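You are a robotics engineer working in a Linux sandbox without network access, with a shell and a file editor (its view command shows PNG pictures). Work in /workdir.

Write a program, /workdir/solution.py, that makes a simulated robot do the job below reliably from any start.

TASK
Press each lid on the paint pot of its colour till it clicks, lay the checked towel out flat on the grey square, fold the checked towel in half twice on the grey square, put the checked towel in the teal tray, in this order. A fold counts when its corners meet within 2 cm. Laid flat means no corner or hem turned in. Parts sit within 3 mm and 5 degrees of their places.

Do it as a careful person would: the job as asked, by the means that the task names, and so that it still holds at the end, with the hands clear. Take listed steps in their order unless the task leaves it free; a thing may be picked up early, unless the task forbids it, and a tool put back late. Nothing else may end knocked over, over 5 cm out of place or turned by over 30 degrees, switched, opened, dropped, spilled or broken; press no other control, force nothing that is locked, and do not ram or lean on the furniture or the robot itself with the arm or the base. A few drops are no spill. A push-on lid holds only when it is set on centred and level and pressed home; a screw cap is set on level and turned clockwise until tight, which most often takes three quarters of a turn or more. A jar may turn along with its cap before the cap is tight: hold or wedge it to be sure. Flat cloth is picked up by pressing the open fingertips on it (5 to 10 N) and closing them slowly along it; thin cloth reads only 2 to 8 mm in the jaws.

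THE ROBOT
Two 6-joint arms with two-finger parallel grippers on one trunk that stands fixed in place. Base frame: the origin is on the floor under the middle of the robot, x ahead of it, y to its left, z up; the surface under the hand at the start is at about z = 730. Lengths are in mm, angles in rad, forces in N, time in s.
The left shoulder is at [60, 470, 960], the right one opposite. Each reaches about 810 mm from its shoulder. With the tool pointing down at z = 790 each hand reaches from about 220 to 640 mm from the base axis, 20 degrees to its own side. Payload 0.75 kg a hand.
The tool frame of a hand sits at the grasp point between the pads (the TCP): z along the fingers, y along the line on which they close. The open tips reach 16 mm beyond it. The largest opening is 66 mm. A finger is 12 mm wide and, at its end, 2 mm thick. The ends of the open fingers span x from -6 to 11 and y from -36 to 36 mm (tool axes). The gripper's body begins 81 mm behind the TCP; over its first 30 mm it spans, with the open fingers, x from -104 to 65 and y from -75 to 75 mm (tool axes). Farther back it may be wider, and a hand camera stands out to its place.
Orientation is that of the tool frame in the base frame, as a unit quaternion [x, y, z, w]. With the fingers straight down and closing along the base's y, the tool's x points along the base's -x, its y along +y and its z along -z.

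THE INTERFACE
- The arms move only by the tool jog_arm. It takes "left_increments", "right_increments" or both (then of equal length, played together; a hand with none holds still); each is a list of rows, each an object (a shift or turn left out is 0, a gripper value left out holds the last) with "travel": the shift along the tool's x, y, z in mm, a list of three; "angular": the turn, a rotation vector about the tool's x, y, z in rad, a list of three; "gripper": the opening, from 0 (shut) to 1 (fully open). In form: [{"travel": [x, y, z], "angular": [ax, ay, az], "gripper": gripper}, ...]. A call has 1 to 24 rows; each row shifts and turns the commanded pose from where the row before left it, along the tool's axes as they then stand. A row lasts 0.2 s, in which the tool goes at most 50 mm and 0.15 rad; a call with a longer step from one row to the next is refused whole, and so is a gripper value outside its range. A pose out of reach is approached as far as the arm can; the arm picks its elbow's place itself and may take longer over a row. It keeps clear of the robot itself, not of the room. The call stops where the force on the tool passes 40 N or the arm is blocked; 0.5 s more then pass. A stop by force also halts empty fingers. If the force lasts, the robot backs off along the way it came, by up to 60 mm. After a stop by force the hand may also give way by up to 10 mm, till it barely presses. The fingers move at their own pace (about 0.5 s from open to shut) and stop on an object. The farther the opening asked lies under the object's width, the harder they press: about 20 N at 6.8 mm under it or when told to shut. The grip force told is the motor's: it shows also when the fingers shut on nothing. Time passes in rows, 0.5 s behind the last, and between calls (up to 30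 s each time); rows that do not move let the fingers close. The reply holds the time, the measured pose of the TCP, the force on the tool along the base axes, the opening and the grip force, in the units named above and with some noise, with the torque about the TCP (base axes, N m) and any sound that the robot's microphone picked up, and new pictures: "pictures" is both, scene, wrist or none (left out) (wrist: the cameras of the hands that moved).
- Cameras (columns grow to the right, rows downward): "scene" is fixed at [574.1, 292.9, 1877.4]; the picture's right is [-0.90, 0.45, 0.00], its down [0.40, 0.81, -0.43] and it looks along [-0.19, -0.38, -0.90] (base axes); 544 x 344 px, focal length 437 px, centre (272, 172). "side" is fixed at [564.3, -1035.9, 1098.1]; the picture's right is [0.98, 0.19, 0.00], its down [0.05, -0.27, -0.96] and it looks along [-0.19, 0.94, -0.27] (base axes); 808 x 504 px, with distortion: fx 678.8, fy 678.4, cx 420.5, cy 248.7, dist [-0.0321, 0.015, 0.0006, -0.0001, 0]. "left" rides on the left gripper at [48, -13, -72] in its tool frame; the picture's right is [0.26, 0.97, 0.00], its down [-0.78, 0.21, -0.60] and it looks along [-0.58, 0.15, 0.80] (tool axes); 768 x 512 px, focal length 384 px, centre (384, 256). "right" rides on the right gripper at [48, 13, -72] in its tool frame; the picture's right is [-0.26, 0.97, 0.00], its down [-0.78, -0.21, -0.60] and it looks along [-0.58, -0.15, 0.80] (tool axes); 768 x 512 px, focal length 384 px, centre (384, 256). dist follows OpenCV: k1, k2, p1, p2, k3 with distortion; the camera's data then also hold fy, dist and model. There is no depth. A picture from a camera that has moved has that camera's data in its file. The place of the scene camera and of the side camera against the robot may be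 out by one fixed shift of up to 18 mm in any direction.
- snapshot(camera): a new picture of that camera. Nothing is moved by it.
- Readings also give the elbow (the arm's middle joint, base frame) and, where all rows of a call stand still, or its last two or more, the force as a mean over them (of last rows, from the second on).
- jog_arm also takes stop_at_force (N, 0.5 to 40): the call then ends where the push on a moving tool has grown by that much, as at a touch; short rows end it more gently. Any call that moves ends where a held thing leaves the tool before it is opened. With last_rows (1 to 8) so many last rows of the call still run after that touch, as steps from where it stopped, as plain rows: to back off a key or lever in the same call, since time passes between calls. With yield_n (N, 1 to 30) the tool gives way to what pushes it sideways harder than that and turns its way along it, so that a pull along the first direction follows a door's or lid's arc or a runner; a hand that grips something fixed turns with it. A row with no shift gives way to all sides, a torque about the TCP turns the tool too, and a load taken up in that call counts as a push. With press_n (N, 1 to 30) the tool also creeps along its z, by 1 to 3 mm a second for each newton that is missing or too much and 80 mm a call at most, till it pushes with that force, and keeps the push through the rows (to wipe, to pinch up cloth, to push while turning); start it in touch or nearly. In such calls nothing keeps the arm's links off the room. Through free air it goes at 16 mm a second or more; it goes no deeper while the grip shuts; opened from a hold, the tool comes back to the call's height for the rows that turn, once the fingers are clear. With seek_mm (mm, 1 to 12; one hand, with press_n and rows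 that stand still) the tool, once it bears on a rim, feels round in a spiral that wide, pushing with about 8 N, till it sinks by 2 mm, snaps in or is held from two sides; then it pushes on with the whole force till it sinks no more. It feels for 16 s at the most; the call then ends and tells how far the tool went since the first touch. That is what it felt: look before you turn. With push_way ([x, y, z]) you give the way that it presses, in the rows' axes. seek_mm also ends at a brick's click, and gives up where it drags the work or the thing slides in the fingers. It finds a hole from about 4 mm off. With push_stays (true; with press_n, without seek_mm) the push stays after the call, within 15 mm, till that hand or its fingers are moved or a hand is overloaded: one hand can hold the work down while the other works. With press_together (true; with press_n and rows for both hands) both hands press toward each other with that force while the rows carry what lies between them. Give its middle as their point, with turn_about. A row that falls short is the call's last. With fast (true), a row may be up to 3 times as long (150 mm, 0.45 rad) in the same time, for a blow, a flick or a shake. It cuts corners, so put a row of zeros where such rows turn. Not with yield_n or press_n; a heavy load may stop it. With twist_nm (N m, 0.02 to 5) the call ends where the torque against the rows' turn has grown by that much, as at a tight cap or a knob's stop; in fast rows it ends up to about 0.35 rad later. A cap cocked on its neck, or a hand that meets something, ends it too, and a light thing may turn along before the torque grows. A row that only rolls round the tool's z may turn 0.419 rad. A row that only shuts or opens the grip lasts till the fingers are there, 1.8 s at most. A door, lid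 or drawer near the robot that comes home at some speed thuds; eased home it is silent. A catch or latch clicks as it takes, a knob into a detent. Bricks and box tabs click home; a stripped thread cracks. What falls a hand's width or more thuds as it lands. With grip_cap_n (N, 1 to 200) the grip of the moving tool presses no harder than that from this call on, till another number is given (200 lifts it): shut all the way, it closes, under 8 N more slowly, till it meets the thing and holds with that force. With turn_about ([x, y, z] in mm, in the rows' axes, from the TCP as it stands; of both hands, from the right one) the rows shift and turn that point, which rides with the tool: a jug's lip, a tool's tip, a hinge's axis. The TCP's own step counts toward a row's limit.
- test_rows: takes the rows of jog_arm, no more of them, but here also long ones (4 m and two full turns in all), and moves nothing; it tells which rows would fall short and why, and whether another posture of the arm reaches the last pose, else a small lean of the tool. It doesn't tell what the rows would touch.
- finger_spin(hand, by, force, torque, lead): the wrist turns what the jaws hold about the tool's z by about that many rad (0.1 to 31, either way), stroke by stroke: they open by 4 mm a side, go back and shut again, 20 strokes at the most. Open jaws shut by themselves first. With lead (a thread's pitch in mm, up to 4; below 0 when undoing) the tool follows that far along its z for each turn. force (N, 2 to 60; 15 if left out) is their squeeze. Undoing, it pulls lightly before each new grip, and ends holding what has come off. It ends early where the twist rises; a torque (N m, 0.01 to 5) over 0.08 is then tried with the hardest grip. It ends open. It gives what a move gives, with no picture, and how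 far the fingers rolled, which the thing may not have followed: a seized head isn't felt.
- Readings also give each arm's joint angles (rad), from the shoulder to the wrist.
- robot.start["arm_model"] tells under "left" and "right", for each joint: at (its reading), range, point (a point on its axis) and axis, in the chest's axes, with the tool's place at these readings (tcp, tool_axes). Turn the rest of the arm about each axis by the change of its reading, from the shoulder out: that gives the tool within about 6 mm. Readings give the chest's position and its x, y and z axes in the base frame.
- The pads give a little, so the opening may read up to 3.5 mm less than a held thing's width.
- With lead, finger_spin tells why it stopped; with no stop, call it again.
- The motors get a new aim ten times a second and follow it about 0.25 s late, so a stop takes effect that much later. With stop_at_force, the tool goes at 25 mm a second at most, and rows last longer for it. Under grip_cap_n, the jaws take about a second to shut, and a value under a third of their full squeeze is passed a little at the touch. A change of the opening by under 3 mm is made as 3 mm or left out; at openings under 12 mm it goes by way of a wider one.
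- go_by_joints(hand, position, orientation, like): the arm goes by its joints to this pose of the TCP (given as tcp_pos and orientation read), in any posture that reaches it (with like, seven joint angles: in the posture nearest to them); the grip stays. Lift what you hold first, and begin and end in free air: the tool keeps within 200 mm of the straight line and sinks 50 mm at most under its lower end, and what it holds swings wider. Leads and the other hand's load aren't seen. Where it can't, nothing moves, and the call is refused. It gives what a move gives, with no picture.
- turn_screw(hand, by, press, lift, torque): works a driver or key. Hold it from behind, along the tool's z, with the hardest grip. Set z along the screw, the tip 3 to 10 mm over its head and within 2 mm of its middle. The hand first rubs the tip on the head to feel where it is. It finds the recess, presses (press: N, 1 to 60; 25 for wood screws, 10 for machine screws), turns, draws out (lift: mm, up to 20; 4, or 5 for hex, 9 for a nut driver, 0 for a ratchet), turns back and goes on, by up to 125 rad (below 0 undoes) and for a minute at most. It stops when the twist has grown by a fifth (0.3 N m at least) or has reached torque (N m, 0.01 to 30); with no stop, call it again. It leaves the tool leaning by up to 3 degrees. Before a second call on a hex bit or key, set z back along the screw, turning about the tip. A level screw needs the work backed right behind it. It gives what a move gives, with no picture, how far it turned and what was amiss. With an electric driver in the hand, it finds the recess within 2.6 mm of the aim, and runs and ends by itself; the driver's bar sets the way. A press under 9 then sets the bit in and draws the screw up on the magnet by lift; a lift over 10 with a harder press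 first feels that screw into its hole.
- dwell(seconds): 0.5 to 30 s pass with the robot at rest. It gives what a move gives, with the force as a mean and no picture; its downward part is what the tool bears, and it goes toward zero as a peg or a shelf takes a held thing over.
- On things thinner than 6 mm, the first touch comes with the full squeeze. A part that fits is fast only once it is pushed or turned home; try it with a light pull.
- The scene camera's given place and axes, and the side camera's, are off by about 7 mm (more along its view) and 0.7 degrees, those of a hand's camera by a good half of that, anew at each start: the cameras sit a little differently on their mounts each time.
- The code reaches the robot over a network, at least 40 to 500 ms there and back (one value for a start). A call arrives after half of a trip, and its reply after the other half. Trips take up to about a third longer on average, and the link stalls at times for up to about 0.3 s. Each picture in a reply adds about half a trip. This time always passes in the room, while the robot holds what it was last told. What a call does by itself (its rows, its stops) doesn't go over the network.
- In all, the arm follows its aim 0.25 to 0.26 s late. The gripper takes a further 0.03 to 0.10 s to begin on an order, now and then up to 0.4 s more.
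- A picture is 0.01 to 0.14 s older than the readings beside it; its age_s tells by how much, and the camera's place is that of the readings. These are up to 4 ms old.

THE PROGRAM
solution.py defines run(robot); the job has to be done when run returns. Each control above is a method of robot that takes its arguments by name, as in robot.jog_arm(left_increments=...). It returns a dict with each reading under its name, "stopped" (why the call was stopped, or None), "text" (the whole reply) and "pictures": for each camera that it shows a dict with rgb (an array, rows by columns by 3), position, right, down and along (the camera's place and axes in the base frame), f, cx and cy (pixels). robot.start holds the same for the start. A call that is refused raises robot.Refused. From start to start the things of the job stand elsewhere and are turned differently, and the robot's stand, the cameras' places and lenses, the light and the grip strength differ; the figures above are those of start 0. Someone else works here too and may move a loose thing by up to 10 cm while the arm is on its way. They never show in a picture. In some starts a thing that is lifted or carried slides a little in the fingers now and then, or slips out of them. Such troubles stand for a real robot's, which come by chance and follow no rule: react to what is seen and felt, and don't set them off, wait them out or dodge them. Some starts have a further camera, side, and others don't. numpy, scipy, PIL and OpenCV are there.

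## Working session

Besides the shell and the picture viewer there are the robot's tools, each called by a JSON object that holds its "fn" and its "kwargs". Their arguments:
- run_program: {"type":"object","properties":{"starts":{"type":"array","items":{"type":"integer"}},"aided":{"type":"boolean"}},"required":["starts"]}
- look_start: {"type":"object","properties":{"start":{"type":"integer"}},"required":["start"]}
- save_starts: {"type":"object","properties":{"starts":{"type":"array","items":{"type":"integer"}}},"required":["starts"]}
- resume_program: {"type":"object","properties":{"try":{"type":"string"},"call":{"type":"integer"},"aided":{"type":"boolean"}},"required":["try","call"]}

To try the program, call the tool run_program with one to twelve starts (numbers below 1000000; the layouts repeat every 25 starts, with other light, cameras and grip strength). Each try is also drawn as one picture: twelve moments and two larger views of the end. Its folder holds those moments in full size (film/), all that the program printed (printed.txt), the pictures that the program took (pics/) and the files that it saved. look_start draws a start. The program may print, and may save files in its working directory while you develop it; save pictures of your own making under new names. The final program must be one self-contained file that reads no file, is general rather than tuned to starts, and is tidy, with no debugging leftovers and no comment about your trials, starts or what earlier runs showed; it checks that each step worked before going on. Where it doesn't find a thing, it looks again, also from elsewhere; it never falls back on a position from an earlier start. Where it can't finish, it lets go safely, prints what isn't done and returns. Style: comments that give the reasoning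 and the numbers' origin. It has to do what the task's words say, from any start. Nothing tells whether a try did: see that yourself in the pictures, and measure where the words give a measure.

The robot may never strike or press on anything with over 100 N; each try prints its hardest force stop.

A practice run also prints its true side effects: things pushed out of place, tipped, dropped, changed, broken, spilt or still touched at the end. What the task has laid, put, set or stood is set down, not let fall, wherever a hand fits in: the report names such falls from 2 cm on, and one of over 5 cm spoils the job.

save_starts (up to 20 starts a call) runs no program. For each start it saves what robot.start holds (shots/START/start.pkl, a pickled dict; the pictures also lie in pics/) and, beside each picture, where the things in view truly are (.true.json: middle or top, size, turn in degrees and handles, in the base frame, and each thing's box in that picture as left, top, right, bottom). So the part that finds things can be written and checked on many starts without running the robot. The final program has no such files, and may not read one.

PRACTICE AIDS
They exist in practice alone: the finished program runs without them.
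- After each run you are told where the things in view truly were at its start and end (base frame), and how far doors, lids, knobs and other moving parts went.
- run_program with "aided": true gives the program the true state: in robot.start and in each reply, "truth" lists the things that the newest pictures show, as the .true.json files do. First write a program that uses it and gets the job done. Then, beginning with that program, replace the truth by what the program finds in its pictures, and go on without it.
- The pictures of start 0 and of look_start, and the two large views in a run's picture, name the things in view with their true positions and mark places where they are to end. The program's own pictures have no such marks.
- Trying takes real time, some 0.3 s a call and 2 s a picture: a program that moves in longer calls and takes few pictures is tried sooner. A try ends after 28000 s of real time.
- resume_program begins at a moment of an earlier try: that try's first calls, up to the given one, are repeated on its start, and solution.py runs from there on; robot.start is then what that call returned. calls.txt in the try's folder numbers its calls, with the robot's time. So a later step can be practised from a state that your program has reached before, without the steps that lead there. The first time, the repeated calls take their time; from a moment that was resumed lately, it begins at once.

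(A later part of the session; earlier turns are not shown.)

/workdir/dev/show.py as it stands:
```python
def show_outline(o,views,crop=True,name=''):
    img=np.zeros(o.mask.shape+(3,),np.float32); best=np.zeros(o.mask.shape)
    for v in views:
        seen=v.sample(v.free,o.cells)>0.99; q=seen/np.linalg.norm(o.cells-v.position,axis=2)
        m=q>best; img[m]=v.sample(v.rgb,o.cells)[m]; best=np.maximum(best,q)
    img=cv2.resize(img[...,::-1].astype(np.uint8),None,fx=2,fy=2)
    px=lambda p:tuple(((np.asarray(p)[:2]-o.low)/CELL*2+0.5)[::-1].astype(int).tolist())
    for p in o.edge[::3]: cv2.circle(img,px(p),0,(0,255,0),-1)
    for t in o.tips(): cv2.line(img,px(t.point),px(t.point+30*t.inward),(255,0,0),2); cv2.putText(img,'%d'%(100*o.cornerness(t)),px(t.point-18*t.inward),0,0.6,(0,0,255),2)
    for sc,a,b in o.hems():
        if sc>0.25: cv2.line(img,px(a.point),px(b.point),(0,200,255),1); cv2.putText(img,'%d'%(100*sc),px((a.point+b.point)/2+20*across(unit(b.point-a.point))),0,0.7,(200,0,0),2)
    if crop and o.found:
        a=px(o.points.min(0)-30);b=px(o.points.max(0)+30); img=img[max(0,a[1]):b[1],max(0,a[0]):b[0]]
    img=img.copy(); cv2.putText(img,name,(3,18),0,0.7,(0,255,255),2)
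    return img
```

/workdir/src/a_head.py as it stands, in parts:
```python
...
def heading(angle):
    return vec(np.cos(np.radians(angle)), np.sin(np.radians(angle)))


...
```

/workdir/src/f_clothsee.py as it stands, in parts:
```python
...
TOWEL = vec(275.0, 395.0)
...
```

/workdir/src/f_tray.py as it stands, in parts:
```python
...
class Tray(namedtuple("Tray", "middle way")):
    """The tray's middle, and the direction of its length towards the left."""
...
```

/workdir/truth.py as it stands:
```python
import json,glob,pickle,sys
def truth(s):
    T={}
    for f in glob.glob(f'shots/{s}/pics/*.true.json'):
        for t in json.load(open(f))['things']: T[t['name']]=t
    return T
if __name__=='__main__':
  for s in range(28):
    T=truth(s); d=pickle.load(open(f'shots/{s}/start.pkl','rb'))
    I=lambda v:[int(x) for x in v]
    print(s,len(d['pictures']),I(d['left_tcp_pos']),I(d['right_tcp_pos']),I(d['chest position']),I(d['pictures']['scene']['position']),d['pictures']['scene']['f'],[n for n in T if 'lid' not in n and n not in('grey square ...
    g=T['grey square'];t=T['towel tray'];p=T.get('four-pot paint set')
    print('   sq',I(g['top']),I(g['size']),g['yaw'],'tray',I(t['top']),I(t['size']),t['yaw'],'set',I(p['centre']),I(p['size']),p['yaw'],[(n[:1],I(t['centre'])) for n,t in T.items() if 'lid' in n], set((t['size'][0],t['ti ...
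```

```bash
cd /workdir && cat > shp.py <<'EOF'
import sys,glob,re
# each fold/store result with the outline measures that followed
for d in sorted(sum([glob.glob(f'/workdir/runs/{r}_start*') for r in sys.argv[1].split(',')],[])):
    last=None
    for l in open(d+'/log.txt'):
        if ' TOWEL step' in l: tr=l
        if l.startswith('PAIRS') and 'step25' not in l: last=l.strip()
        if l.startswith('OUTLINE'): n=l.split()[1]
        if l.startswith('HEMS'): 
            if last: print(d[-8:],last[6:],'no shape')
            last=None
        if l.startswith('SHAPE') and last:
            if len(sys.argv)<3 or sys.argv[2] in last: print(d[-8:],'#'+n,last[6:],l[6:].split('area')[0],re.search(r'\[\[.*\]\]',tr).group(0))
            last=None
EOF
python3 shp.py 079,078,075,074 | cut -c1-220
```

```text
_start24 #347 step1 [1, 19, 393, 394, 396, 392] [137.5 395. ] off [-3.6 -9.6  7.3 -1.7] dent 13.2 wave 8.8  [[171, 52, 2], [170, 53, 1], [142, 447, 1], [161, 445, 1]]
_start24 #371 step2 [3, 26, 14, 24, 26, 15] [137.5 197.5] off [ 6.7 -7.6  5.6 -1.9] dent 7.8 wave 7.9  [[170, 54, 3], [168, 55, 1], [151, 71, 9], [177, 67, 5]]
_start24 #398 step3 [35, 23, 20, 16, 24, 27] [137.5 197.5] off [-23.6  -2.9  26.8   1.4] dent 11.7 wave 6.5  [[410, -193, 12], [392, -163, 5], [392, -176, 15], [415, -173, 15]]
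4_start8 #258 step1 [10, 22, 395, 393, 403, 385] [137.5 395. ] off [-9.6 -5.7 13.5 -2.7] dent 11.8 wave 11.3  [[175, 412, 4], [171, 402, 3], [154, 9, 1], [173, 17, 10]]
start103 #163 step1 [29, 6, 394, 392, 391, 395] [137.5 395. ] off [-4.2 -4.   7.3  1. ] dent 7.5 wave 9.8  [[183, 14, 3], [154, 13, 5], [174, 405, 14], [173, 408, 8]]
start103 #187 step2 [30, 30, 41, 33, 11, 56] [137.5 197.5] off [-1.6 11.5 17.5 -5.8] dent 10.9 wave 6.4  [[188, 18, 3], [158, 16, 5], [189, 29, 3], [196, 58, 11]]
start103 #212 step3 [31, 31, 41, 33, 11, 58] [137.5 197.5] off [-0.4 14.1 13.8 -1.3] dent 11.3 wave 11.2  [[184, -14, 3], [153, -16, 5], [184, -3, 3], [194, 25, 12]]
start105 #320 step1 [9, 12, 394, 392, 400, 386] [137.5 395. ] off [ 0.  -1.8  9.1 -4.3] dent 7.2 wave 4.3  [[178, 420, 7], [174, 412, 5], [168, 20, 1], [175, 26, 9]]
start105 #344 step2 [144, 11, 41, 190, 49, 184] [137.5 197.5] off [-4.1 -3.8 52.4 29. ] dent 30.4 wave 30.0  [[182, 77, 10], [141, 214, 27], [177, 29, 1], [185, 36, 6]]
start108 #369 step1 [9, 22, 396, 394, 403, 387] [137.5 395. ] off [-1.2 -3.2 16.5 -4.9] dent 11.4 wave 8.1  [[174, 411, 7], [173, 402, 7], [137, 9, 1], [159, 15, 3]]
start108 #393 step2 [23, 23, 22, 20, 21, 5] [137.5 197.5] off [ 3.6 -0.6 22.9 -4.3] dent 17.1 wave 16.0  [[162, 0, 8], [164, 23, 4], [146, 13, 1], [168, 21, 1]]
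start119 #462 step1 [11, 10, 393, 398, 398, 393] [137.5 395. ] off [-3.4 -4.7  7.9 -7.2] dent 8.2 wave 4.5  [[172, 454, 4], [161, 454, 1], [164, 56, 1], [173, 61, 4]]
start119 #486 step2 [8, 9, 2, 10, 11, 7] [137.5 197.5] off [ 2.3 -4.   2.1  1.4] dent 4.9 wave 2.3  [[181, 62, 4], [175, 68, 6], [170, 60, 1], [179, 63, 3]]
start119 #519 step3 [7, 14, 9, 19, 24, 7] [137.5 197.5] off [ -6.7 -11.4   2.3   3.9] dent 9.9 wave 4.8  [[413, -182, 5], [406, -180, 8], [390, -190, 5], [404, -186, 5]]
start103 #48 step1 [7, 9, 392, 393, 400, 385] [137.5 395. ] off [ 2.5 -9.1  8.1 -6.1] dent 8.1 wave 7.5  [[172, 18, 4], [174, 25, 3], [173, 419, 10], [169, 411, 6]]
start103 #73 step2 [7, 16, 25, 7, 10, 20] [137.5 197.5] off [3.7 3.5 3.  0.4] dent 8.4 wave 4.9  [[179, 19, 2], [181, 26, 1], [181, 27, 8], [180, 42, 14]]
start103 #101 step3 [6, 11, 13, 2, 5, 13] [137.5 197.5] off [10.   3.7 -2.2  4.6] dent 6.2 wave 6.7  [[169, -44, 8], [175, -42, 7], [174, -41, 9], [170, -33, 16]]
start103 #138 step3 [22, 14, 12, 4, 20, 17] [137.5 197.5] off [  1.  -10.2   8.9  10.7] dent 13.5 wave 6.2  [[449, -236, 5], [447, -258, 5], [450, -256, 7], [449, -244, 15]]
start125 #408 step1 [8, 16, 392, 395, 403, 384] [137.5 395. ] off [-0.9  4.2 15.  -1.8] dent 15.7 wave 7.0  [[215, 409, 3], [215, 401, 4], [170, 8, 4], [181, 18, 12]]
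start125 #430 step2 [6, 17, 382, 387, 393, 376] [137.5 395. ] off [-5.6  4.1  4.  -1.4] dent 14.8 wave 5.3  [[224, 396, 5], [221, 390, 5], [169, 6, 4], [181, 16, 12]]
start125 #452 step2 [2, 17, 360, 371, 371, 360] [137.5 395. ] off [-32.4   1.9 -21.2   1.3] dent 13.8 wave 3.7  [[220, 371, 4], [222, 371, 6], [168, 3, 4], [180, 13, 12]]
start126 #226 step1 [13, 42, 381, 396, 410, 368] [137.5 395. ] off [ 2.  -8.8  4.3 22.2] dent 20.6 wave 11.3  [[174, 23, 2], [171, 36, 1], [123, 430, 1], [156, 404, 1]]
start126 #251 step2 [14, 158, 48, 188, 202, 35] [137.5 197.5] off [13.9 -9.3 54.  14.7] dent 37.0 wave 28.3  [[181, 28, 3], [176, 41, 1], [138, 226, 4], [162, 70, 17]]
start127 #181 step1 [5, 9, 393, 394, 398, 389] [137.5 395. ] off [-2.4 -4.8  4.1 -2.4] dent 10.2 wave 7.3  [[169, 21, 2], [172, 25, 2], [178, 419, 9], [175, 414, 1]]
start127 #206 step2 [5, 19, 17, 9, 5, 16] [137.5 197.5] off [1.3 3.1 4.  4.4] dent 5.8 wave 1.5  [[172, 21, 2], [176, 25, 2], [175, 16, 3], [173, 30, 17]]
start127 #232 step3 [3, 14, 14, 5, 3, 15] [137.5 197.5] off [4.4 3.  3.4 5.8] dent 4.9 wave 2.1  [[185, 26, 1], [188, 28, 1], [187, 23, 2], [181, 27, 15]]
start127 #258 step3 [3, 12, 13, 3, 3, 14] [137.5 197.5] off [3.4 0.8 4.  7.5] dent 5.2 wave 2.3  [[193, 29, 1], [196, 30, 1], [195, 27, 2], [190, 25, 13]]
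start127 #284 step3 [3, 8, 9, 5, 3, 10] [137.5 197.5] off [5.6 3.5 3.8 5.5] dent 4.8 wave 1.9  [[197, 26, 2], [200, 28, 3], [197, 23, 2], [195, 22, 10]]
start127 #328 step3 [5, 17, 12, 5, 9, 15] [137.5 197.5] off [-18.8  -2.4  14.5   4.6] dent 9.4 wave 2.9  [[435, -193, 7], [435, -198, 7], [430, -201, 7], [432, -187, 18]]
start129 #204 step1 [33, 9, 394, 373, 403, 364] [137.5 395. ] off [ 0.5 -0.8  8.6 -2.2] dent 5.9 wave 3.2  [[173, 18, 3], [158, 48, 4], [175, 421, 1], [173, 412, 1]]
start129 #224 step2 [33, 8, 389, 367, 397, 359] [137.5 395. ] off [ 3.7  2.2 -6.7 -0.9] dent 9.4 wave 5.2  [[173, 18, 3], [158, 48, 4], [176, 415, 1], [172, 407, 1]]
start129 #249 step2 [33, 166, 179, 22, 25, 148] [137.5 197.5] off [ 5.1  0.1 57.1 13.6] dent 14.9 wave 24.9  [[181, 21, 3], [164, 50, 4], [164, 32, 18], [153, 198, 7]]
start132 #201 step1 [17, 9, 395, 380, 396, 379] [137.5 395. ] off [ 1.4 -4.2  5.5 -3.9] dent 14.1 wave 4.0  [[164, 62, 8], [160, 78, 2], [179, 458, 9], [175, 457, 1]]
start132 #221 step2 [17, 12, 386, 376, 392, 370] [137.5 395. ] off [  8.6  -6.5 -10.8  -0. ] dent 14.9 wave 6.0  [[164, 62, 8], [160, 78, 2], [175, 454, 9], [167, 448, 1]]
start132 #241 step2 [17, 13, 380, 369, 385, 364] [137.5 395. ] off [ -7.2  -6.8 -13.9   0.9] dent 11.6 wave 6.1  [[164, 62, 8], [160, 78, 2], [177, 447, 13], [181, 442, 1]]
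start132 #261 step2 [17, 15, 355, 348, 364, 339] [137.5 395. ] off [-27.7  -6.  -33.6  -0.8] dent 11.0 wave 6.2  [[164, 62, 8], [160, 78, 2], [178, 426, 12], [183, 417, 1]]
start133 #375 step1 [7, 10, 396, 396, 399, 393] [137.5 395. ] off [-2.1 -2.9  8.6 -3.6] dent 7.0 wave 4.6  [[175, 418, 6], [169, 415, 4], [166, 19, 5], [172, 22, 13]]
start133 #395 step2 [8, 11, 389, 386, 392, 383] [137.5 395. ] off [-11.2  -1.9   1.1  -3.8] dent 8.6 wave 5.3  [[173, 410, 2], [167, 404, 1], [166, 18, 5], [172, 21, 14]]
start133 #420 step2 [29, 7, 15, 27, 14, 26] [137.5 197.5] off [-0.6 -4.  12.8  0.5] dent 4.1 wave 4.8  [[163, 10, 17], [163, 38, 9], [169, 12, 4], [175, 14, 8]]
start133 #446 step3 [19, 5, 14, 16, 14, 18] [137.5 197.5] off [-8.8  1.7 15.4  2.6] dent 13.4 wave 17.3  [[150, -38, 17], [151, -19, 12], [159, -33, 7], [162, -34, 11]]
start133 #472 step3 [15, 7, 13, 14, 12, 16] [137.5 197.5] off [-8.3  1.6 14.7  5. ] dent 11.0 wave 19.1  [[149, -37, 16], [152, -22, 13], [157, -34, 7], [162, -35, 13]]
start133 #498 step3 [13, 7, 13, 10, 11, 12] [137.5 197.5] off [-11.8   2.2  17.5   6.1] dent 11.0 wave 17.6  [[152, -47, 16], [157, -35, 13], [159, -44, 8], [165, -44, 12]]
start133 #524 step3 [11, 7, 15, 10, 14, 12] [137.5 197.5] off [-13.2   4.   17.9   6.4] dent 14.0 wave 17.6  [[157, -46, 16], [161, -36, 12], [168, -42, 8], [172, -42, 14]]
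start133 #552 step3 [77, 7, 18, 66, 17, 66] [137.5 197.5] off [-14.8   4.7  19.7   5.8] dent 10.8 wave 22.8  [[166, -54, 21], [192, 18, 10], [177, -47, 10], [182, -47, 16]]
start133 #580 step3 [81, 6, 18, 67, 17, 68] [137.5 197.5] off [-15.    5.6  21.7   5.5] dent 14.0 wave 23.3  [[176, -57, 13], [198, 21, 10], [188, -46, 6], [192, -47, 11]]
start133 #608 step3 [79, 6, 19, 66, 19, 67] [137.5 197.5] off [-25.2  10.4  25.5   6.5] dent 15.5 wave 24.7  [[185, -56, 17], [202, 21, 10], [197, -45, 6], [201, -46, 11]]
start140 #190 step1 [2, 4, 395, 394, 393, 396] [137.5 395. ] off [ 2.  -4.5  4.4 -8.2] dent 8.0 wave 5.3  [[173, 21, 1], [175, 20, 2], [177, 414, 1], [173, 416, 1]]
start140 #210 step2 [2, 8, 383, 384, 383, 384] [137.5 395. ] off [-3.7 -4.8 -9.1 -5. ] dent 7.0 wave 8.6  [[173, 22, 1], [175, 21, 2], [181, 405, 1], [173, 405, 1]]
start140 #230 step2 [2, 6, 369, 369, 368, 370] [137.5 395. ] off [-19.2  -3.4 -20.4  -4.6] dent 8.3 wave 5.1  [[173, 21, 1], [175, 20, 2], [190, 389, 2], [184, 390, 1]]
start140 #427 step1 [3, 7, 396, 396, 396, 396] [137.5 395. ] off [ 1.2 -2.3  6.5 -6.7] dent 7.8 wave 6.1  [[170, 18, 1], [173, 18, 2], [177, 414, 3], [170, 414, 1]]
start140 #452 step2 [3, 17, 17, 9, 7, 17] [137.5 197.5] off [-0.2  5.8  3.8  2.5] dent 5.2 wave 2.3  [[172, 22, 1], [175, 22, 3], [168, 16, 4], [166, 27, 17]]
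start140 #478 step3 [3, 11, 29, 19, 20, 28] [137.5 197.5] off [3.8 6.5 2.2 4.3] dent 5.8 wave 4.1  [[172, 3, 1], [174, 4, 3], [161, 2, 18], [160, 8, 28]]
start140 #504 step3 [4, 9, 18, 10, 10, 18] [137.5 197.5] off [ 9.1  8.2 -4.   3.7] dent 7.0 wave 7.0  [[174, 10, 3], [178, 9, 5], [171, 6, 12], [167, 8, 20]]
start140 #546 step3 [4, 12, 16, 10, 10, 12] [137.5 197.5] off [-12.5 -15.8   1.4   6.4] dent 6.5 wave 4.4  [[399, -307, 6], [399, -303, 8], [391, -307, 13], [395, -296, 17]]
start144 #294 step1 [13, 10, 394, 391, 400, 385] [137.5 395. ] off [ 0.6 -8.1  7.3 -4.5] dent 9.3 wave 4.8  [[174, 457, 8], [164, 448, 5], [166, 57, 5], [174, 63, 5]]
start144 #314 step2 [11, 10, 388, 384, 394, 378] [137.5 395. ] off [ 5.7 -5.8 -2.1 -5.5] dent 7.9 wave 5.8  [[176, 450, 13], [173, 440, 8], [166, 56, 5], [174, 62, 8]]
start144 #334 step2 [11, 9, 386, 380, 391, 375] [137.5 395. ] off [-4.4 -6.3 -6.4 -4. ] dent 5.4 wave 7.9  [[182, 447, 9], [179, 436, 6], [166, 56, 5], [174, 61, 8]]
start144 #354 step2 [13, 9, 392, 384, 397, 379] [137.5 395. ] off [ 1.4 -7.2  1.5 -5.7] dent 4.7 wave 8.1  [[190, 440, 10], [188, 427, 7], [163, 43, 6], [171, 48, 8]]
start144 #374 step2 [20, 10, 393, 382, 397, 378] [137.5 395. ] off [ -4.8  -9.2 -10.5  -3.9] dent 3.9 wave 9.0  [[188, 440, 1], [199, 424, 6], [162, 43, 5], [171, 47, 7]]
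start144 #394 step2 [13, 9, 390, 383, 395, 377] [137.5 395. ] off [ -2.7  -7.4 -16.7  -4.2] dent 6.0 wave 11.2  [[186, 434, 1], [190, 421, 3], [162, 39, 5], [170, 44, 8]]
start144 #414 step2 [15, 7, 391, 379, 394, 375] [137.5 395. ] off [ 3.3 -7.5 -8.  -3.6] dent 4.9 wave 4.8  [[206, 423, 5], [204, 408, 5], [159, 31, 6], [166, 34, 8]]
start144 #439 step2 [20, 8, 4, 28, 12, 23] [137.5 197.5] off [ 0.8  3.   6.5 -4.9] dent 11.5 wave 4.8  [[177, 32, 3], [182, 51, 7], [165, 28, 3], [173, 30, 3]]
start144 #482 step3 [30, 27, 15, 23, 26, 41] [137.5 197.5] off [-10.2   1.2  19.9  14.3] dent 12.5 wave 10.6  [[412, -188, 13], [415, -158, 14], [396, -169, 5], [400, -196, 7]]
start146 #170 step1 [2, 8, 394, 396, 397, 393] [137.5 395. ] off [ 3.4 -0.1  2.3 -7.4] dent 9.7 wave 9.1  [[175, 19, 2], [173, 20, 1], [173, 416, 1], [177, 413, 8]]
start146 #195 step2 [2, 181, 29, 201, 202, 27] [137.5 197.5] off [14.9  5.2 53.8  4.6] dent 8.4 wave 28.3  [[181, 10, 2], [179, 11, 1], [202, 211, 4], [164, 34, 5]]
```

```bash
cd /workdir && for s in 126 129 132 125 144; do echo == $s; grep -h "HALFWAY\|MIDDLE\|TOWEL pinched \|TOWEL standing\|TOWEL grabbed\|TOWEL hanging\|TOWEL step1\|fold_lengthwise/carry\|raise_middle/pinch/press" runs/079_start$s/log.txt | cut -c1-170; done
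```

```text
== 126
HALFWAY 4.9
#199 raise_middle/pinch/press l t=404/983 [391.2 314.2 733.4] roll 1.1 lean 1 F [-4  2 10] w 2.3 15.1 
MIDDLE left first -1.0 tip -5.0
#200 TOWEL pinched [[282, 43, 1], [7, 59, 8], [50, 452, 5], [281, 438, 1]] 0.96 747.0 edges [275.6 395.4 231.5 395. ]
#207 raise_middle/pinch/press r t=418/1023 [372.4  -7.3 731.3] roll -0.3 lean 4 F [-4 -5 10] w 2.3 14.6 
MIDDLE right first 3.2 tip -0.7
#208 TOWEL pinched [[261, 36, 1], [31, 55, 8], [50, 449, 4], [291, 431, 1]] 0.9 762.0 edges [230.9 394.5 241.7 396.1]
#211 TOWEL hanging [[157, 44, 18], [145, 53, 19], [81, 430, 69], [175, 393, 18]] 0.22 886.0 edges [ 15.  385.6 113.2 349.5]
#212 fold_lengthwise/carry/shift r t=426/1047 [534.  -27.9 862.3] roll -15.1 lean 22 F [-6 -5  0] w 2.3 15.0 
#212 fold_lengthwise/carry/shift l t=426/1047 [533.1 295.3 860.1] roll -0.5 lean 1 F [-6  2 -1] w 2.3 14.6 
#213 fold_lengthwise/carry/shift r t=428/1058 [406.7 -27.9 812. ] roll -1.0 lean 1 F [1 2 1] w 2.3 15.4 
#213 fold_lengthwise/carry/shift l t=428/1058 [405.9 297.8 809.6] roll 0.3 lean 0 F [ 4 -1 -2] w 2.3 15.1 
#214 fold_lengthwise/carry/shift r t=431/1069 [280.8 -31.7 738.6] roll -0.3 lean 0 F [ 3  6 -2] w 2.3 15.7 
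#214 fold_lengthwise/carry/shift l t=431/1069 [284.5 294.4 740.5] roll 0.6 lean 1 F [2 0 2] w 2.3 14.5 
#219 TOWEL step1 [[174, 23, 2], [171, 36, 1], [123, 430, 1], [156, 404, 1]] 0.54 753.0 edges [ 13.4 396.9  42.  381.4]
== 129
HALFWAY -4.9
#179 raise_middle/pinch/press l t=336/944 [417.1 289.3 731.1] roll 0.9 lean 1 F [-5  1  8] w 2.2 16.5 
MIDDLE left first 3.5 tip -4.6
#180 TOWEL pinched [[66, 12, 1], [310, 50, 1], [303, 426, 1], [78, 404, 10]] 0.92 749.0 edges [246.9 376.1 226.3 392.3]
#187 raise_middle/pinch/press r t=349/997 [428.9 -32.5 731.8] roll -0.5 lean 7 F [-3 -2  9] w 2.2 17.0 
MIDDLE right first 4.7 tip -0.2
#188 TOWEL pinched [[87, 9, 1], [301, 50, 1], [303, 425, 1], [75, 403, 9]] 0.88 763.0 edges [217.9 375.  229.2 394.3]
#191 TOWEL hanging [[200, 13, 21], [202, 40, 41], [196, 417, 17], [185, 407, 17]] 0.12 888.0 edges [ 33.7 377.8  14.9 394.3]
#192 fold_lengthwise/carry/shift r t=355/1018 [533.3 -32.2 858.7] roll -14.6 lean 20 F [-8 -6  0] w 2.2 16.3 
#192 fold_lengthwise/carry/shift l t=355/1018 [532.3 294.8 860. ] roll -0.5 lean 1 F [-5  2 -1] w 2.2 16.4 
#193 fold_lengthwise/carry/shift r t=358/1030 [404.2 -28.2 812.9] roll -0.7 lean 1 F [3 2 1] w 2.2 16.8 
#193 fold_lengthwise/carry/shift l t=358/1030 [405.6 299.3 811.9] roll 0.4 lean 0 F [ 4 -3 -1] w 2.2 16.8 
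#194 fold_lengthwise/carry/shift r t=360/1041 [281.3 -29.6 740.6] roll -0.2 lean 0 F [ 3  6 -1] w 2.2 16.7 
#194 fold_lengthwise/carry/shift l t=360/1041 [282.  295.4 741.5] roll 0.5 lean 1 F [2 0 2] w 2.2 17.1 
#199 TOWEL step1 [[173, 18, 3], [158, 48, 4], [175, 421, 1], [173, 412, 1]] 0.51 743.0 edges [ 33.6 373.4   9.2 394. ]
== 132
HALFWAY -4.9
#165 raise_middle/pinch/press l t=306/754 [389.7  35.9 731.5] roll 0.3 lean 1 F [-4  4  8] w 2.3 16.9 
MIDDLE left first -1.1 tip -1.4
#166 TOWEL pinched [[43, 78, 1], [257, 84, 1], [315, 460, 3], [43, 470, 17]] 0.93 749.0 edges [214.1 380.5 272.5 392.3]
#169 TOWEL standing [[33, 82, 1], [265, 84, 1], [315, 460, 4], [43, 471, 17]] 0.97 747.0 edges [232.  379.3 272.5 389.5]
#175 raise_middle/pinch/press l t=321/784 [409.9 353.4 731.7] roll 1.0 lean 1 F [-5  1  9] w 2.3 16.5 
MIDDLE left first -1.3 tip -5.8
#176 TOWEL pinched [[27, 87, 1], [271, 87, 1], [298, 468, 3], [72, 475, 16]] 0.92 748.0 edges [244.  382.  226.5 390.9]
#185 TOWEL grabbed [[40, 84, 1], [263, 90, 1], [297, 469, 4], [70, 476, 17]] 0.89 763.0 edges [223.1 380.5 227.5 393.5]
#188 TOWEL hanging [[164, 76, 20], [157, 91, 28], [189, 471, 15], [165, 468, 20]] 0.1 885.0 edges [ 18.4 381.6  24.7 392. ]
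#189 fold_lengthwise/carry/shift r t=340/874 [537.5  27.2 859. ] roll -21.2 lean 32 F [-6 -6  0] w 2.3 17.0 
#189 fold_lengthwise/carry/shift l t=340/874 [538.4 345.9 863.1] roll -0.2 lean 0 F [-6  2 -1] w 2.3 17.2 
#190 fold_lengthwise/carry/shift r t=342/884 [411.9  28.3 812.1] roll -5.9 lean 9 F [-2 -3  1] w 2.3 16.8 
#190 fold_lengthwise/carry/shift l t=342/884 [409.1 345.6 811.9] roll 0.2 lean 0 F [ 5 -2 -2] w 2.3 17.1 
#191 fold_lengthwise/carry/shift r t=345/896 [284.3  24.7 741.8] roll -0.1 lean 0 F [0 1 2] w 2.3 16.5 
#191 fold_lengthwise/carry/shift l t=345/896 [289.2 344.7 740. ] roll 0.8 lean 1 F [ 2 -1  3] w 2.3 17.0 
#196 TOWEL step1 [[164, 62, 8], [160, 78, 2], [179, 458, 9], [175, 457, 1]] 0.51 747.0 edges [ 17.5 380.5   9.  395.2]
== 125
HALFWAY -4.9
#383 raise_middle/pinch/press l t=713/2315 [420.  302.2 730.6] roll 1.1 lean 1 F [-5  2 11] w 2.3 15.4 
MIDDLE left first 0.9 tip -6.5
#384 TOWEL pinched [[125, 429, 1], [353, 420, 1], [367, 23, 3], [93, 34, 1]] 0.94 748.0 edges [229.2 397.3 275.2 396.3]
#391 raise_middle/pinch/press r t=726/2373 [411.3 -18.  732.7] roll -0.9 lean 7 F [-4 -4  9] w 2.7 17.1 
MIDDLE right first -0.5 tip -0.3
#392 TOWEL pinched [[123, 425, 1], [356, 413, 3], [332, 16, 3], [118, 30, 1]] 0.86 761.0 edges [234.3 397.8 214.5 395. ]
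#395 TOWEL hanging [[248, 420, 16], [255, 412, 18], [240, 16, 39], [246, 32, 22]] 0.13 883.0 edges [ 10.8 396.8  24.1 388.1]
#396 fold_lengthwise/carry/shift r t=730/2391 [487.4 -25.3 864. ] roll -9.6 lean 14 F [-3 -4  0] w 2.7 16.6 
#396 fold_lengthwise/carry/shift l t=730/2391 [489.  299.8 862. ] roll -0.4 lean 0 F [-5  2  0] w 2.3 15.1 
#397 fold_lengthwise/carry/shift r t=733/2398 [376.1 -25.9 807. ] roll -0.3 lean 0 F [4 5 0] w 2.7 17.3 
#397 fold_lengthwise/carry/shift l t=733/2398 [376.1 301.1 811.3] roll 0.4 lean 0 F [ 4 -3 -1] w 2.3 15.3 
#398 fold_lengthwise/carry/shift r t=735/2404 [271.1 -22.8 741.6] roll -0.4 lean 0 F [ 4  5 -2] w 2.7 17.2 
#398 fold_lengthwise/carry/shift l t=735/2404 [272.1 300.5 739.5] roll 0.6 lean 1 F [1 0 2] w 2.3 15.6 
#403 TOWEL step1 [[215, 409, 3], [215, 401, 4], [170, 8, 4], [181, 18, 12]] 0.52 747.0 edges [  8.1 395.6  16.9 392.6]
== 144
HALFWAY 4.9
#258 raise_middle/pinch/press l t=536/1294 [410.4  90.5 731.4] roll 0.2 lean 1 F [0 0 9] w 2.2 17.2 
MIDDLE left first -2.9 tip -0.3
#259 TOWEL pinched [[243, 454, 4], [-22, 386, 0], [85, 7, 1], [306, 65, 2]] 0.94 749.0 edges [273.6 393.8 229.5 394.2]
#262 TOWEL standing [[243, 455, 4], [-22, 386, 0], [76, 8, 1], [315, 69, 2]] 0.96 748.0 edges [273.9 390.5 247.6 392.8]
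#268 raise_middle/pinch/press l t=554/1345 [339.5 409.3 730.3] roll 0.3 lean 0 F [-3  2 14] w 2.2 17.4 
MIDDLE left first -3.1 tip -0.8
#269 TOWEL pinched [[221, 457, 5], [1, 400, 1], [66, 13, 1], [320, 75, 2]] 0.92 748.0 edges [227.3 392.4 262.4 394.9]
#278 TOWEL grabbed [[222, 456, 4], [0, 399, 1], [77, 12, 1], [308, 70, 2]] 0.89 763.0 edges [229.2 394.6 239.1 395.7]
#281 TOWEL hanging [[129, 433, 20], [126, 421, 21], [162, 33, 18], [185, 44, 15]] 0.13 883.0 edges [ 12.4 389.7  25.7 393. ]
#282 fold_lengthwise/carry/shift r t=580/1485 [511.  113.2 857.7] roll -15.6 lean 48 F [-6 -6  0] w 2.2 16.9 
#282 fold_lengthwise/carry/shift l t=580/1485 [510.2 439.4 857.9] roll -1.0 lean 1 F [-4  0 -1] w 2.2 17.3 
#283 fold_lengthwise/carry/shift r t=582/1507 [393.7 113.  811.4] roll -6.3 lean 25 F [-6 -8  0] w 2.2 16.8 
#283 fold_lengthwise/carry/shift l t=582/1507 [393.4 440.1 814.1] roll 0.4 lean 0 F [ 4  0 -2] w 2.2 16.8 
#284 fold_lengthwise/carry/shift r t=586/1524 [279.6 112.7 743.6] roll -0.6 lean 22 F [ 2  5 -2] w 2.2 17.5 
#284 fold_lengthwise/carry/shift l t=586/1524 [279.7 437.6 739.6] roll 0.4 lean 0 F [1 0 5] w 2.9 18.1 
#289 TOWEL step1 [[174, 457, 8], [164, 448, 5], [166, 57, 5], [174, 63, 5]] 0.51 749.0 edges [ 13.8 391.   10.  394. ]
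```

```bash
cd /workdir && cat mont.py lib.py | head -90; ls runs/079_start137/pics | sed -n 1,400p | tr '\n' ' ' | cut -c1-1500; grep -n "TOWEL laid" runs/079_start137/log.txt | cut -c1-60
```

```text
import sys,cv2,numpy as np
def mont(files,out,cols=4,scale=1.0,labels=None):
    ims=[cv2.imread(f) if isinstance(f,str) else f for f in files]
    ims=[cv2.resize(i,None,fx=scale,fy=scale,interpolation=cv2.INTER_AREA) for i in ims]
    mh=int(np.percentile([i.shape[0] for i in ims],80)*1.15); mw=int(np.percentile([i.shape[1] for i in ims],80)*1.15)
    ims=[cv2.resize(i,None,fx=(f:=min(1,mh/i.shape[0],mw/i.shape[1])),fy=f,interpolation=cv2.INTER_AREA).copy() for i in ims]
    rows=[]
    for k,i in enumerate(ims):
        lab=labels[k] if labels else (files[k][-22:] if isinstance(files[k],str) else str(k))
        cv2.putText(i,lab,(3,14),0,0.45,(0,0,0),3); cv2.putText(i,lab,(3,14),0,0.45,(0,255,255),1)
    for k in range(0,len(ims),cols):
        h=max(i.shape[0] for i in ims[k:k+cols]); rows.append(np.hstack([np.pad(i,((0,h-i.shape[0]+2),(0,4),(0,0))) for i in ims[k:k+cols]]))
    w=max(r.shape[1] for r in rows); M=np.vstack([np.pad(r,((0,0),(0,w-r.shape[1]),(0,0))) for r in rows])
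    f=min(1,2400/max(M.shape)); cv2.imwrite(out,cv2.resize(M,None,fx=f,fy=f,interpolation=cv2.INTER_AREA))
if __name__=='__main__':
    mont(sys.argv[4:],sys.argv[1],int(sys.argv[2]),float(sys.argv[3]))
import glob,pickle,os,numpy as np,cv2
for _p in sorted(glob.glob('/workdir/src/*.py')): exec(compile(open(_p).read(),_p,'exec'))
np.set_printoptions(precision=1,suppress=True,linewidth=220)
say=print
def trace(*a): pass
from mont import mont
from truth import truth
def start(s): return pickle.load(open(f'/workdir/shots/{s}/start.pkl','rb'))
def loadview(f):
    d=pickle.load(open(f,'rb'));rgb=cv2.imdecode(d['png'],1)[...,::-1].copy()
    v=View(dict(rgb=rgb,f=383.7,cx=384,cy=256,position=d['position'],right=d['axes'][:,0],down=d['axes'][:,1],along=d['axes'][:,2]))
    v.free=np.unpackbits(d['free']).reshape(rgb.shape[:2])>0
    for k in('tip','hand_axes','width','reading','corner','truth'): setattr(v,k,d[k])
    return v
exec(open('/workdir/dev/show.py').read())

def outlines(run,key=None,nth=0):
    """(name, Outline) for each outline of a run, or the nth after each log line with key."""
    import re
    for d in sorted(glob.glob(f'/workdir/runs/{run}*')):
        if not os.path.exists(d+'/log.txt'): continue
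        vs={int(re.search(r'v(\d+)_',f).group(1)):f for f in glob.glob(d+'/v*.pkl')}; looks=[]; want=-1 if key else 0
        for l in open(d+'/log.txt'):
            if key and re.search(key,l): want=nth
            if l.startswith('STATE'): corner=np.array(eval(l.split(' ',2)[2])['corner'])
            if l.startswith('TRAY'): n=[float(x) for x in re.findall(r'-?\d+\.?\d*',l)]; tray=Tray(corner+n[:2],heading(n[2]))
            if '/look ' in l:
                n=int(l.split()[0][1:]); looks=looks+[n] if 'view_of' in l else []
            if l.startswith('OUTLINE'):
                if want==0:
                    views=[loadview(vs[n]) for n in looks if n in vs]
                    if views: o=Outline(views,views[0].corner,tray); o.corner=views[0].corner; yield d[14:]+':'+l.split()[1],o
                if key: want-=1
                looks=[]
def sheet(ims,cols,f='/workdir/tmp/m.png',scale=1):
    ims=[cv2.resize(i,None,fx=scale,fy=scale,interpolation=cv2.INTER_AREA) for i in ims]; rows=[]
    for k in range(0,len(ims),cols):
        h=max(i.shape[0] for i in ims[k:k+cols]); rows.append(np.hstack([np.pad(i,((0,h-i.shape[0]),(0,4),(0,0))) for i in ims[k:k+cols]]))
    w=max(r.shape[1] for r in rows); cv2.imwrite(f,np.vstack([np.pad(r,((0,2),(0,w-r.shape[1]),(0,0))) for r in rows]))

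def at_hems(run,pick=None):
    """(name, Outline, line) for the outline before each HEMS line."""
    import re
    for d in sorted(glob.glob(f'/workdir/runs/{run}*')):
        vs={int(re.search(r'v(\d+)_',f).group(1)):f for f in glob.glob(d+'/v*.pkl')}; looks=[]
        for l in open(d+'/log.txt'):
            if l.startswith('STATE'): corner=np.array(eval(l.split(' ',2)[2])['corner'])
            if l.startswith('TRAY'): n=[float(x) for x in re.findall(r'-?\d+\.?\d*',l)]; tray=Tray(corner+n[:2],heading(n[2]))
            if '/look ' in l:
                n=int(l.split()[0][1:]); looks=looks+[n] if 'view_of' in l else []
            if l.startswith('OUTLINE'): last,looks=looks,[]; name=d[14:].replace('_start','s')+':'+l.split()[1]
            if l.startswith('HEMS') and (pick is None or pick(name,l)):
                views=[loadview(vs[n]) for n in last if n in vs]; o=Outline(views,corner,tray); o.corner=corner; o.tray=tray; yield name,o,l

def load_outline(e):
    vs=[loadview(f) for f in e['files']]; o=Outline(vs,e['corner'],Tray(*e['tray'])); o.views=vs; o.corner=e['corner']; o.C=e['C']; return o
def cached(f):
    for n,d in pickle.load(open(f,'rb')).items():
        o=Outline.__new__(Outline); o.__dict__=d; yield n,o
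def draw_checks(o,name='',truth=True):
    ch=Checks(o); img=cv2.resize(o.img[...,::-1],None,fx=2,fy=2); px=lambda p:tuple(((np.asarray(p)[:2]-o.low)/CELL*2+0.5)[::-1].astype(int).tolist())
    for p,ls in zip(ch.points,ch.links):
        for q in ls: cv2.line(img,px(p),px(q),(120,60,0),1)
    for c in ch.corners:
        cv2.polylines(img,[np.array([px(p) for p in [c.point,*c.hem]])],False,(0,200,0),4); cv2.circle(img,px(c.point),8,(255,0,0),-1); cv2.putText(img,'%.0f'%c.error,px(c.point+35*c.inward),0,1.1,(255,0,0),3)
    for a,b in ch.whole_hems(): cv2.line(img,px(a.point+20*a.inward),px(b.point+20*b.inward),(255,0,255),3)
    if truth and o.C is not None:
        for k,c in enumerate(o.C): cv2.putText(img,str(k),(px(c)[0]-8,px(c)[1]+8),0,0.9,(0,255,255),2)
    cv2.putText(img,name,(3,22),0,0.9,(0,255,255),2); return img
000_left.json 000_left.png 000_right.json 000_right.png 000_scene.json 000_scene.png 000_side.json 000_side.png 002_left.json 002_left.png 005_left.json 005_left.png 008_left.json 008_left.png 011_left.json 011_left.png 013_left.json 013_left.png 016_right.json 016_right.png 018_right.json 018_right.png 022_right.json 022_right.png 024_right.json 024_right.png 027_right.json 027_right.png 030_scene.json 030_scene.png 032_left.json 032_left.png 035_left.json 035_left.png 052_scene.json 052_scene.png 055_scene.json 055_scene.png 057_left.json 057_left.png 060_left.json 060_left.png 062_left.json 062_left.png 080_scene.json 080_scene.png 082_right.json 082_right.png 084_right.json 084_right.png 107_scene.json 107_scene.png 110_left.json 110_left.png 113_left.json 113_left.png 115_left.json 115_left.png 132_scene.json 132_scene.png 134_right.json 134_right.png 136_right.json 136_right.png 161_left.json 161_left.png 162_scene.json 162_scene.png 164_left.json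 164_left.png 178_scene.json 178_scene.png 184_scene.json 184_scene.png 187_left.json 187_left.png 195_scene.json 195_scene.png 197_left.json 197_left.png 199_left.json 199_left.png 201_left.json 201_left.png 215_scene.json 215_scene.png 218_left.json 218_left.png 220_left.json 220_left.png 222_left.json 222_left.png 224_left.json 224_left.png 233_left.json 233_left.png 242_right.json 242_right.png 257_scene.json 257_scene.png 263_scene.json 263_scene.png 266_left.json 266_left.png 273_scene.json 273_scene.png 275_left.json 275
231:#152 TOWEL laid [[159, 434, 1], [-10, 383, -70], [-26, 1
338:#226 TOWEL laid [[162, 415, 1], [-19, 394, -80], [-24, 1
434:#292 TOWEL laid [[187, 397, 1], [-4, 391, -63], [-18, 4,
532:#359 TOWEL laid [[176, 393, 1], [-16, 379, -72], [-29, -
630:#426 TOWEL laid [[176, 393, 1], [-14, 387, -72], [-25, 7
```

```bash
cd /workdir && grep -H -A14 "^LAY True.* E " runs/079_start*/log.txt | grep "TOWEL laid" | sed 's/runs.079_start//; s/.log.txt//' | cut -c1-110; cat > tmp/laid.py <<'EOF'
import sys; sys.path.insert(0,'/workdir')
from lib import *
import re,json
ims=[]
for d in sorted(glob.glob('runs/079_start*')):
    L=open(d+'/log.txt').read().split('\n')
    st=[eval(l.split(' ',2)[2]) for l in L if l.startswith('STATE')][0]; corner=np.array(st['corner']); sc=np.array(st['scene'])
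    n=[float(x) for x in re.findall(r'-?\d+\.?\d*',[l for l in L if l.startswith('TRAY')][0])]; tray=Tray(corner+n[:2],heading(n[2]))
    scenes=sorted(glob.glob(d+'/pics/*_scene.png'))
    # the n-th truth snapshot
    idx=[l for l in L if ' TOWEL ' in l]
    off=len(scenes)-len(idx)
    print(d,len(scenes),len(idx))
EOF
python3 tmp/laid.py; head -30 runs/079_start137/calls.txt
```

```text
126-#108 TOWEL laid [[169, -14, 1], [-34, 22, -80], [-29, 394, -65], [185, 379, 1]] 0.76 737.0 edges [221.5 37
126-#155 TOWEL laid [[182, 1, 1], [-25, 17, -68], [-32, 398, -68], [180, 393, 1]] 0.78 738.0 edges [218.8 381.
126-#355 TOWEL laid [[182, 23, 15], [-31, 20, -67], [-30, 404, -66], [184, 412, 1]] 0.77 745.0 edges [228.3 38
127-#108 TOWEL laid [[-34, 27, -65], [177, 31, 1], [184, 420, 8], [-32, 407, -65]] 0.75 738.0 edges [221.1 389
129-#112 TOWEL laid [[-16, 32, -105], [123, 22, 1], [189, 387, 1], [-26, 382, -64]] 0.71 741.0 edges [175.1 37
129-#369 TOWEL laid [[30, 301, -729], [-25, 130, -681], [-14, -52, -729], [11, 143, -682]] 0.29 75.0 edges [18
132-#108 TOWEL laid [[-30, 79, -85], [146, 79, 1], [189, 454, 3], [-30, 445, -62]] 0.74 737.0 edges [195.9 377
132-#358 TOWEL laid [[111, 483, 1], [-17, 429, -132], [-28, 58, -67], [182, 95, 6]] 0.67 737.0 edges [192.3 37
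133-#151 TOWEL laid [[185, 427, 6], [-16, 409, -68], [-21, 28, -67], [186, 35, 9]] 0.77 739.0 edges [214.9 381
133-#234 TOWEL laid [[177, 418, 6], [-18, 407, -73], [-19, 23, -68], [179, 24, 8]] 0.77 738.0 edges [210.7 384
133-#282 TOWEL laid [[182, 415, 5], [-22, 414, -69], [-21, 31, -80], [171, 21, 8]] 0.77 738.0 edges [217.  383
137-#152 TOWEL laid [[159, 434, 1], [-10, 383, -70], [-26, 10, -51], [164, 68, 21]] 0.76 751.0 edges [190.3 37
137-#226 TOWEL laid [[162, 415, 1], [-19, 394, -80], [-24, 10, -73], [150, 43, 23]] 0.75 753.0 edges [199.4 38
137-#292 TOWEL laid [[187, 397, 1], [-4, 391, -63], [-18, 4, -68], [159, 28, 23]] 0.76 753.0 edges [201.5 387.
137-#359 TOWEL laid [[176, 393, 1], [-16, 379, -72], [-29, -2, -72], [156, 19, 24]] 0.77 754.0 edges [205.9 38
137-#426 TOWEL laid [[176, 393, 1], [-14, 387, -72], [-25, 7, -80], [150, 20, 24]] 0.75 754.0 edges [203.6 380
140-#112 TOWEL laid [[-29, 41, -79], [168, 34, 1], [180, 424, 1], [-34, 416, -68]] 0.75 737.0 edges [212.7 390
140-#303 TOWEL laid [[-27, 27, -67], [186, 32, 1], [181, 425, 1], [-31, 417, -70]] 0.77 737.0 edges [223.6 393
140-#349 TOWEL laid [[-26, 24, -66], [188, 30, 1], [178, 423, 1], [-35, 411, -70]] 0.77 737.0 edges [224.3 393
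142-#385 TOWEL laid [[192, 28, 1], [-38, 12, -48], [-26, 389, -70], [177, 414, 1]] 0.8 739.0 edges [236.7 377.
144-#171 TOWEL laid [[156, 433, 5], [-20, 381, -84], [-30, 10, -47], [199, 43, 2]] 0.77 737.0 edges [204.  373
146-#108 TOWEL laid [[191, 26, 1], [-31, 22, -63], [-19, 406, -69], [182, 417, 7]] 0.81 738.0 edges [232.  384
146-#255 TOWEL laid [[92, 377, -729], [110, 302, -713], [10, 14, -722], [180, 76, -729]] 0.4 45.0 edges [ 78.8
148-#116 TOWEL laid [[-25, 64, -729], [120, 250, -729], [-32, 441, -729], [-122, 312, -729]] 0.44 46.0 edges [
runs/079_start125 30 28
runs/079_start126 28 26
runs/079_start127 29 22
runs/079_start129 28 26
runs/079_start132 30 28
runs/079_start133 51 40
runs/079_start137 28 26
runs/079_start140 47 41
runs/079_start142 24 22
runs/079_start144 36 32
runs/079_start146 23 21
runs/079_start148 10 8
1 3.3 s jog_arm
2 4.2 s jog_arm
3 7.3 s jog_arm
4 8.1 s jog_arm
5 13.4 s jog_arm
6 14.2 s jog_arm
7 20.5 s jog_arm
8 21.3 s jog_arm
9 23.7 s jog_arm
10 24.5 s jog_arm
11 27.7 s jog_arm
12 28.5 s jog_arm
13 32.5 s jog_arm
14 33.3 s jog_arm
15 39.0 s jog_arm
16 39.8 s jog_arm
17 43.5 s jog_arm
18 44.3 s jog_arm
19 46.1 s jog_arm
20 46.9 s jog_arm
21 49.6 s jog_arm
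22 49.7 s snapshot
23 52.6 s jog_arm
24 53.4 s jog_arm
25 55.4 s jog_arm
26 56.2 s jog_arm
27 57.8 s jog_arm
28 59.5 s jog_arm
29 60.6 s jog_arm
30 62.0 s jog_arm
```

```bash
cd /workdir && for s in 133 144 126 140 137; do echo == $s; grep -A22 "^LAY True.* E " runs/079_start$s/log.txt | grep "TOWEL\|slide/press\|touch/press\|^LAY" | head -10 | cut -c1-150; done; python3 mont.py tmp/m.png 4 0.6 runs/079_start133/o154.png runs/079_start144/o174.png runs/079_start126/o111.png runs/079_start140/o115.png runs/079_start137/o188.png runs/079_start132/o144.png runs/079_start129/o173.png runs/079_start125/o293.png
```

```text
== 133
LAY True 288.0 -32.0 52 back E farther 0
#151 TOWEL laid [[185, 427, 6], [-16, 409, -68], [-21, 28, -67], [186, 35, 9]] 0.77 739.0 edges [214.9 381.  220.6 392. ]
#159 slide/touch/press l t=308/851 [442.7 201.2 731.6] roll 0.3 lean 3 F [-5  2 13] w 65.9 0.1 
#160 drag/slide/press l t=311/862 [553.1 188.  732.3] roll 0.8 lean 3 F [-8  3  7] w 65.9 0.1 
LAY True 288.0 -32.0 52 back E farther 0
#234 TOWEL laid [[177, 418, 6], [-18, 407, -73], [-19, 23, -68], [179, 24, 8]] 0.77 738.0 edges [210.7 384.  212.1 394. ]
#242 slide/touch/press l t=465/1190 [441.7 201.2 731.8] roll 0.0 lean 3 F [-5  3 11] w 65.9 0.1 
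#243 drag/slide/press l t=468/1201 [557.8 199.6 732.2] roll 0.4 lean 3 F [-7  3  8] w 65.9 0.0 
LAY True 288.0 -32.0 52 back E farther 0
#282 TOWEL laid [[182, 415, 5], [-22, 414, -69], [-21, 31, -80], [171, 21, 8]] 0.77 738.0 edges [217.  383.2 211.4 394.2]
== 144
LAY True 293.3558892641601 -26.644110735839888 39.3028412147963 back E farther 0
#171 TOWEL laid [[156, 433, 5], [-20, 381, -84], [-30, 10, -47], [199, 43, 2]] 0.77 737.0 edges [204.  373.  236.5 392.4]
#178 slide/touch/press l t=372/998 [383.  273.1 730.7] roll -0.1 lean 0 F [-3  3 13] w 65.9 0.0 
#179 drag/slide/press l t=375/1008 [480.  304.7 730.8] roll 0.2 lean 0 F [-6  1  8] w 65.9 0.0 
#181 TOWEL step0 [[250, 464, 4], [-16, 413, 1], [22, 43, 1], [289, 74, 2]] 0.97 738.0 edges [270.9 371.9 269.8 392.1]
== 126
LAY True 290.4809621107973 -29.519037889202707 52 back E farther 0
#108 TOWEL laid [[169, -14, 1], [-34, 22, -80], [-29, 394, -65], [185, 379, 1]] 0.76 737.0 edges [221.5 372.3 224.4 393.3]
#115 slide/touch/press l t=240/638 [380.6 143.7 732.4] roll -0.6 lean 1 F [-4  4 12] w 66.1 1.0 
#116 drag/slide/press l t=243/649 [490.  182.6 733.7] roll -1.1 lean 1 F [-6  2  8] w 65.4 0.1 
#118 TOWEL step0 [[239, 22, 1], [-27, 80, 10], [34, 453, 1], [299, 410, 1]] 0.98 742.0 edges [272.4 378.1 268.5 392.6]
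LAY True 290.4809621107973 -29.519037889202707 52 back E farther 0
#155 TOWEL laid [[182, 1, 1], [-25, 17, -68], [-32, 398, -68], [180, 393, 1]] 0.78 738.0 edges [218.8 381.1 223.  392. ]
#162 slide/touch/press l t=336/852 [385.5 148.  732.5] roll -0.2 lean 1 F [-2  4 15] w 66.1 0.1 
#163 drag/slide/press l t=339/863 [492.  173.  733.1] roll -0.2 lean 0 F [-7  2  8] w 66.1 0.0 
#165 TOWEL step0 [[277, 28, 1], [4, 51, 10], [13, 420, 6], [281, 419, 1]] 0.98 745.0 edges [274.1 369.1 268.  391. ]
== 140
LAY True 288.0 -32.0 52 back E farther 0
#112 TOWEL laid [[-29, 41, -79], [168, 34, 1], [180, 424, 1], [-34, 416, -68]] 0.75 737.0 edges [212.7 390.2 225.  375.2]
#119 slide/touch/press l t=231/636 [397.3 205.3 731.4] roll -0.2 lean 1 F [-5  3 10] w 65.8 0.1 
#120 drag/slide/press l t=234/646 [514.1 189.7 731.3] roll 0.0 lean 1 F [-7  3  9] w 65.8 0.0 
#122 TOWEL step0 [[6, 33, 1], [271, 17, 1], [295, 406, 1], [22, 410, 4]] 0.98 740.0 edges [265.5 389.7 273.  377.4]
LAY True 288.0 -32.0 52 back E farther 0
#303 TOWEL laid [[-27, 27, -67], [186, 32, 1], [181, 425, 1], [-31, 417, -70]] 0.77 737.0 edges [223.6 393.  223.7 390. ]
#310 slide/touch/press l t=572/1558 [399.1 203.9 731.2] roll -0.5 lean 1 F [-3  1 17] w 66.0 0.2 
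#311 drag/slide/press l t=575/1572 [507.3 199.5 730.9] roll -0.2 lean 0 F [-8  2  9] w 66.0 0.1 
#313 TOWEL step0 [[5, 37, 5], [278, 25, 1], [286, 420, 1], [12, 411, 6]] 0.98 744.0 edges [273.3 395.1 274.2 374.1]
== 137
LAY True 288.0 -32.0 43.98243578793972 back E farther 0
#152 TOWEL laid [[159, 434, 1], [-10, 383, -70], [-26, 10, -51], [164, 68, 21]] 0.76 751.0 edges [190.3 373.8 211.3 366.6]
#159 slide/touch/press l t=290/816 [392.2 262.9 731.9] roll -0.1 lean 0 F [-4  3 13] w 65.9 0.1 
#160 drag/slide/press l t=292/825 [498.7 260.7 731.9] roll -0.0 lean 1 F [-6  2  8] w 65.9 0.0 
#162 TOWEL step0 [[266, 433, 1], [-3, 399, 1], [16, 21, 1], [252, 65, 21]] 0.96 751.0 edges [271.1 378.5 240.9 368.8]
LAY True 288.0 -32.0 37.105503236072025 back E farther 0
#226 TOWEL laid [[162, 415, 1], [-19, 394, -80], [-24, 10, -73], [150, 43, 23]] 0.75 753.0 edges [199.4 384.1 201.4 372.8]
#233 slide/touch/press l t=424/1164 [384.9 259.9 731.8] roll -0.2 lean 0 F [-5  3 13] w 65.9 0.1 
#234 drag/slide/press l t=428/1175 [507.5 275.7 731.7] roll -0.2 lean 0 F [-8  2  8] w 65.9 0.0 
#236 TOWEL step0 [[284, 430, 1], [12, 413, 1], [17, 31, 1], [260, 58, 23]] 0.99 753.0 edges [272.5 382.  245.5 373.4]
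```

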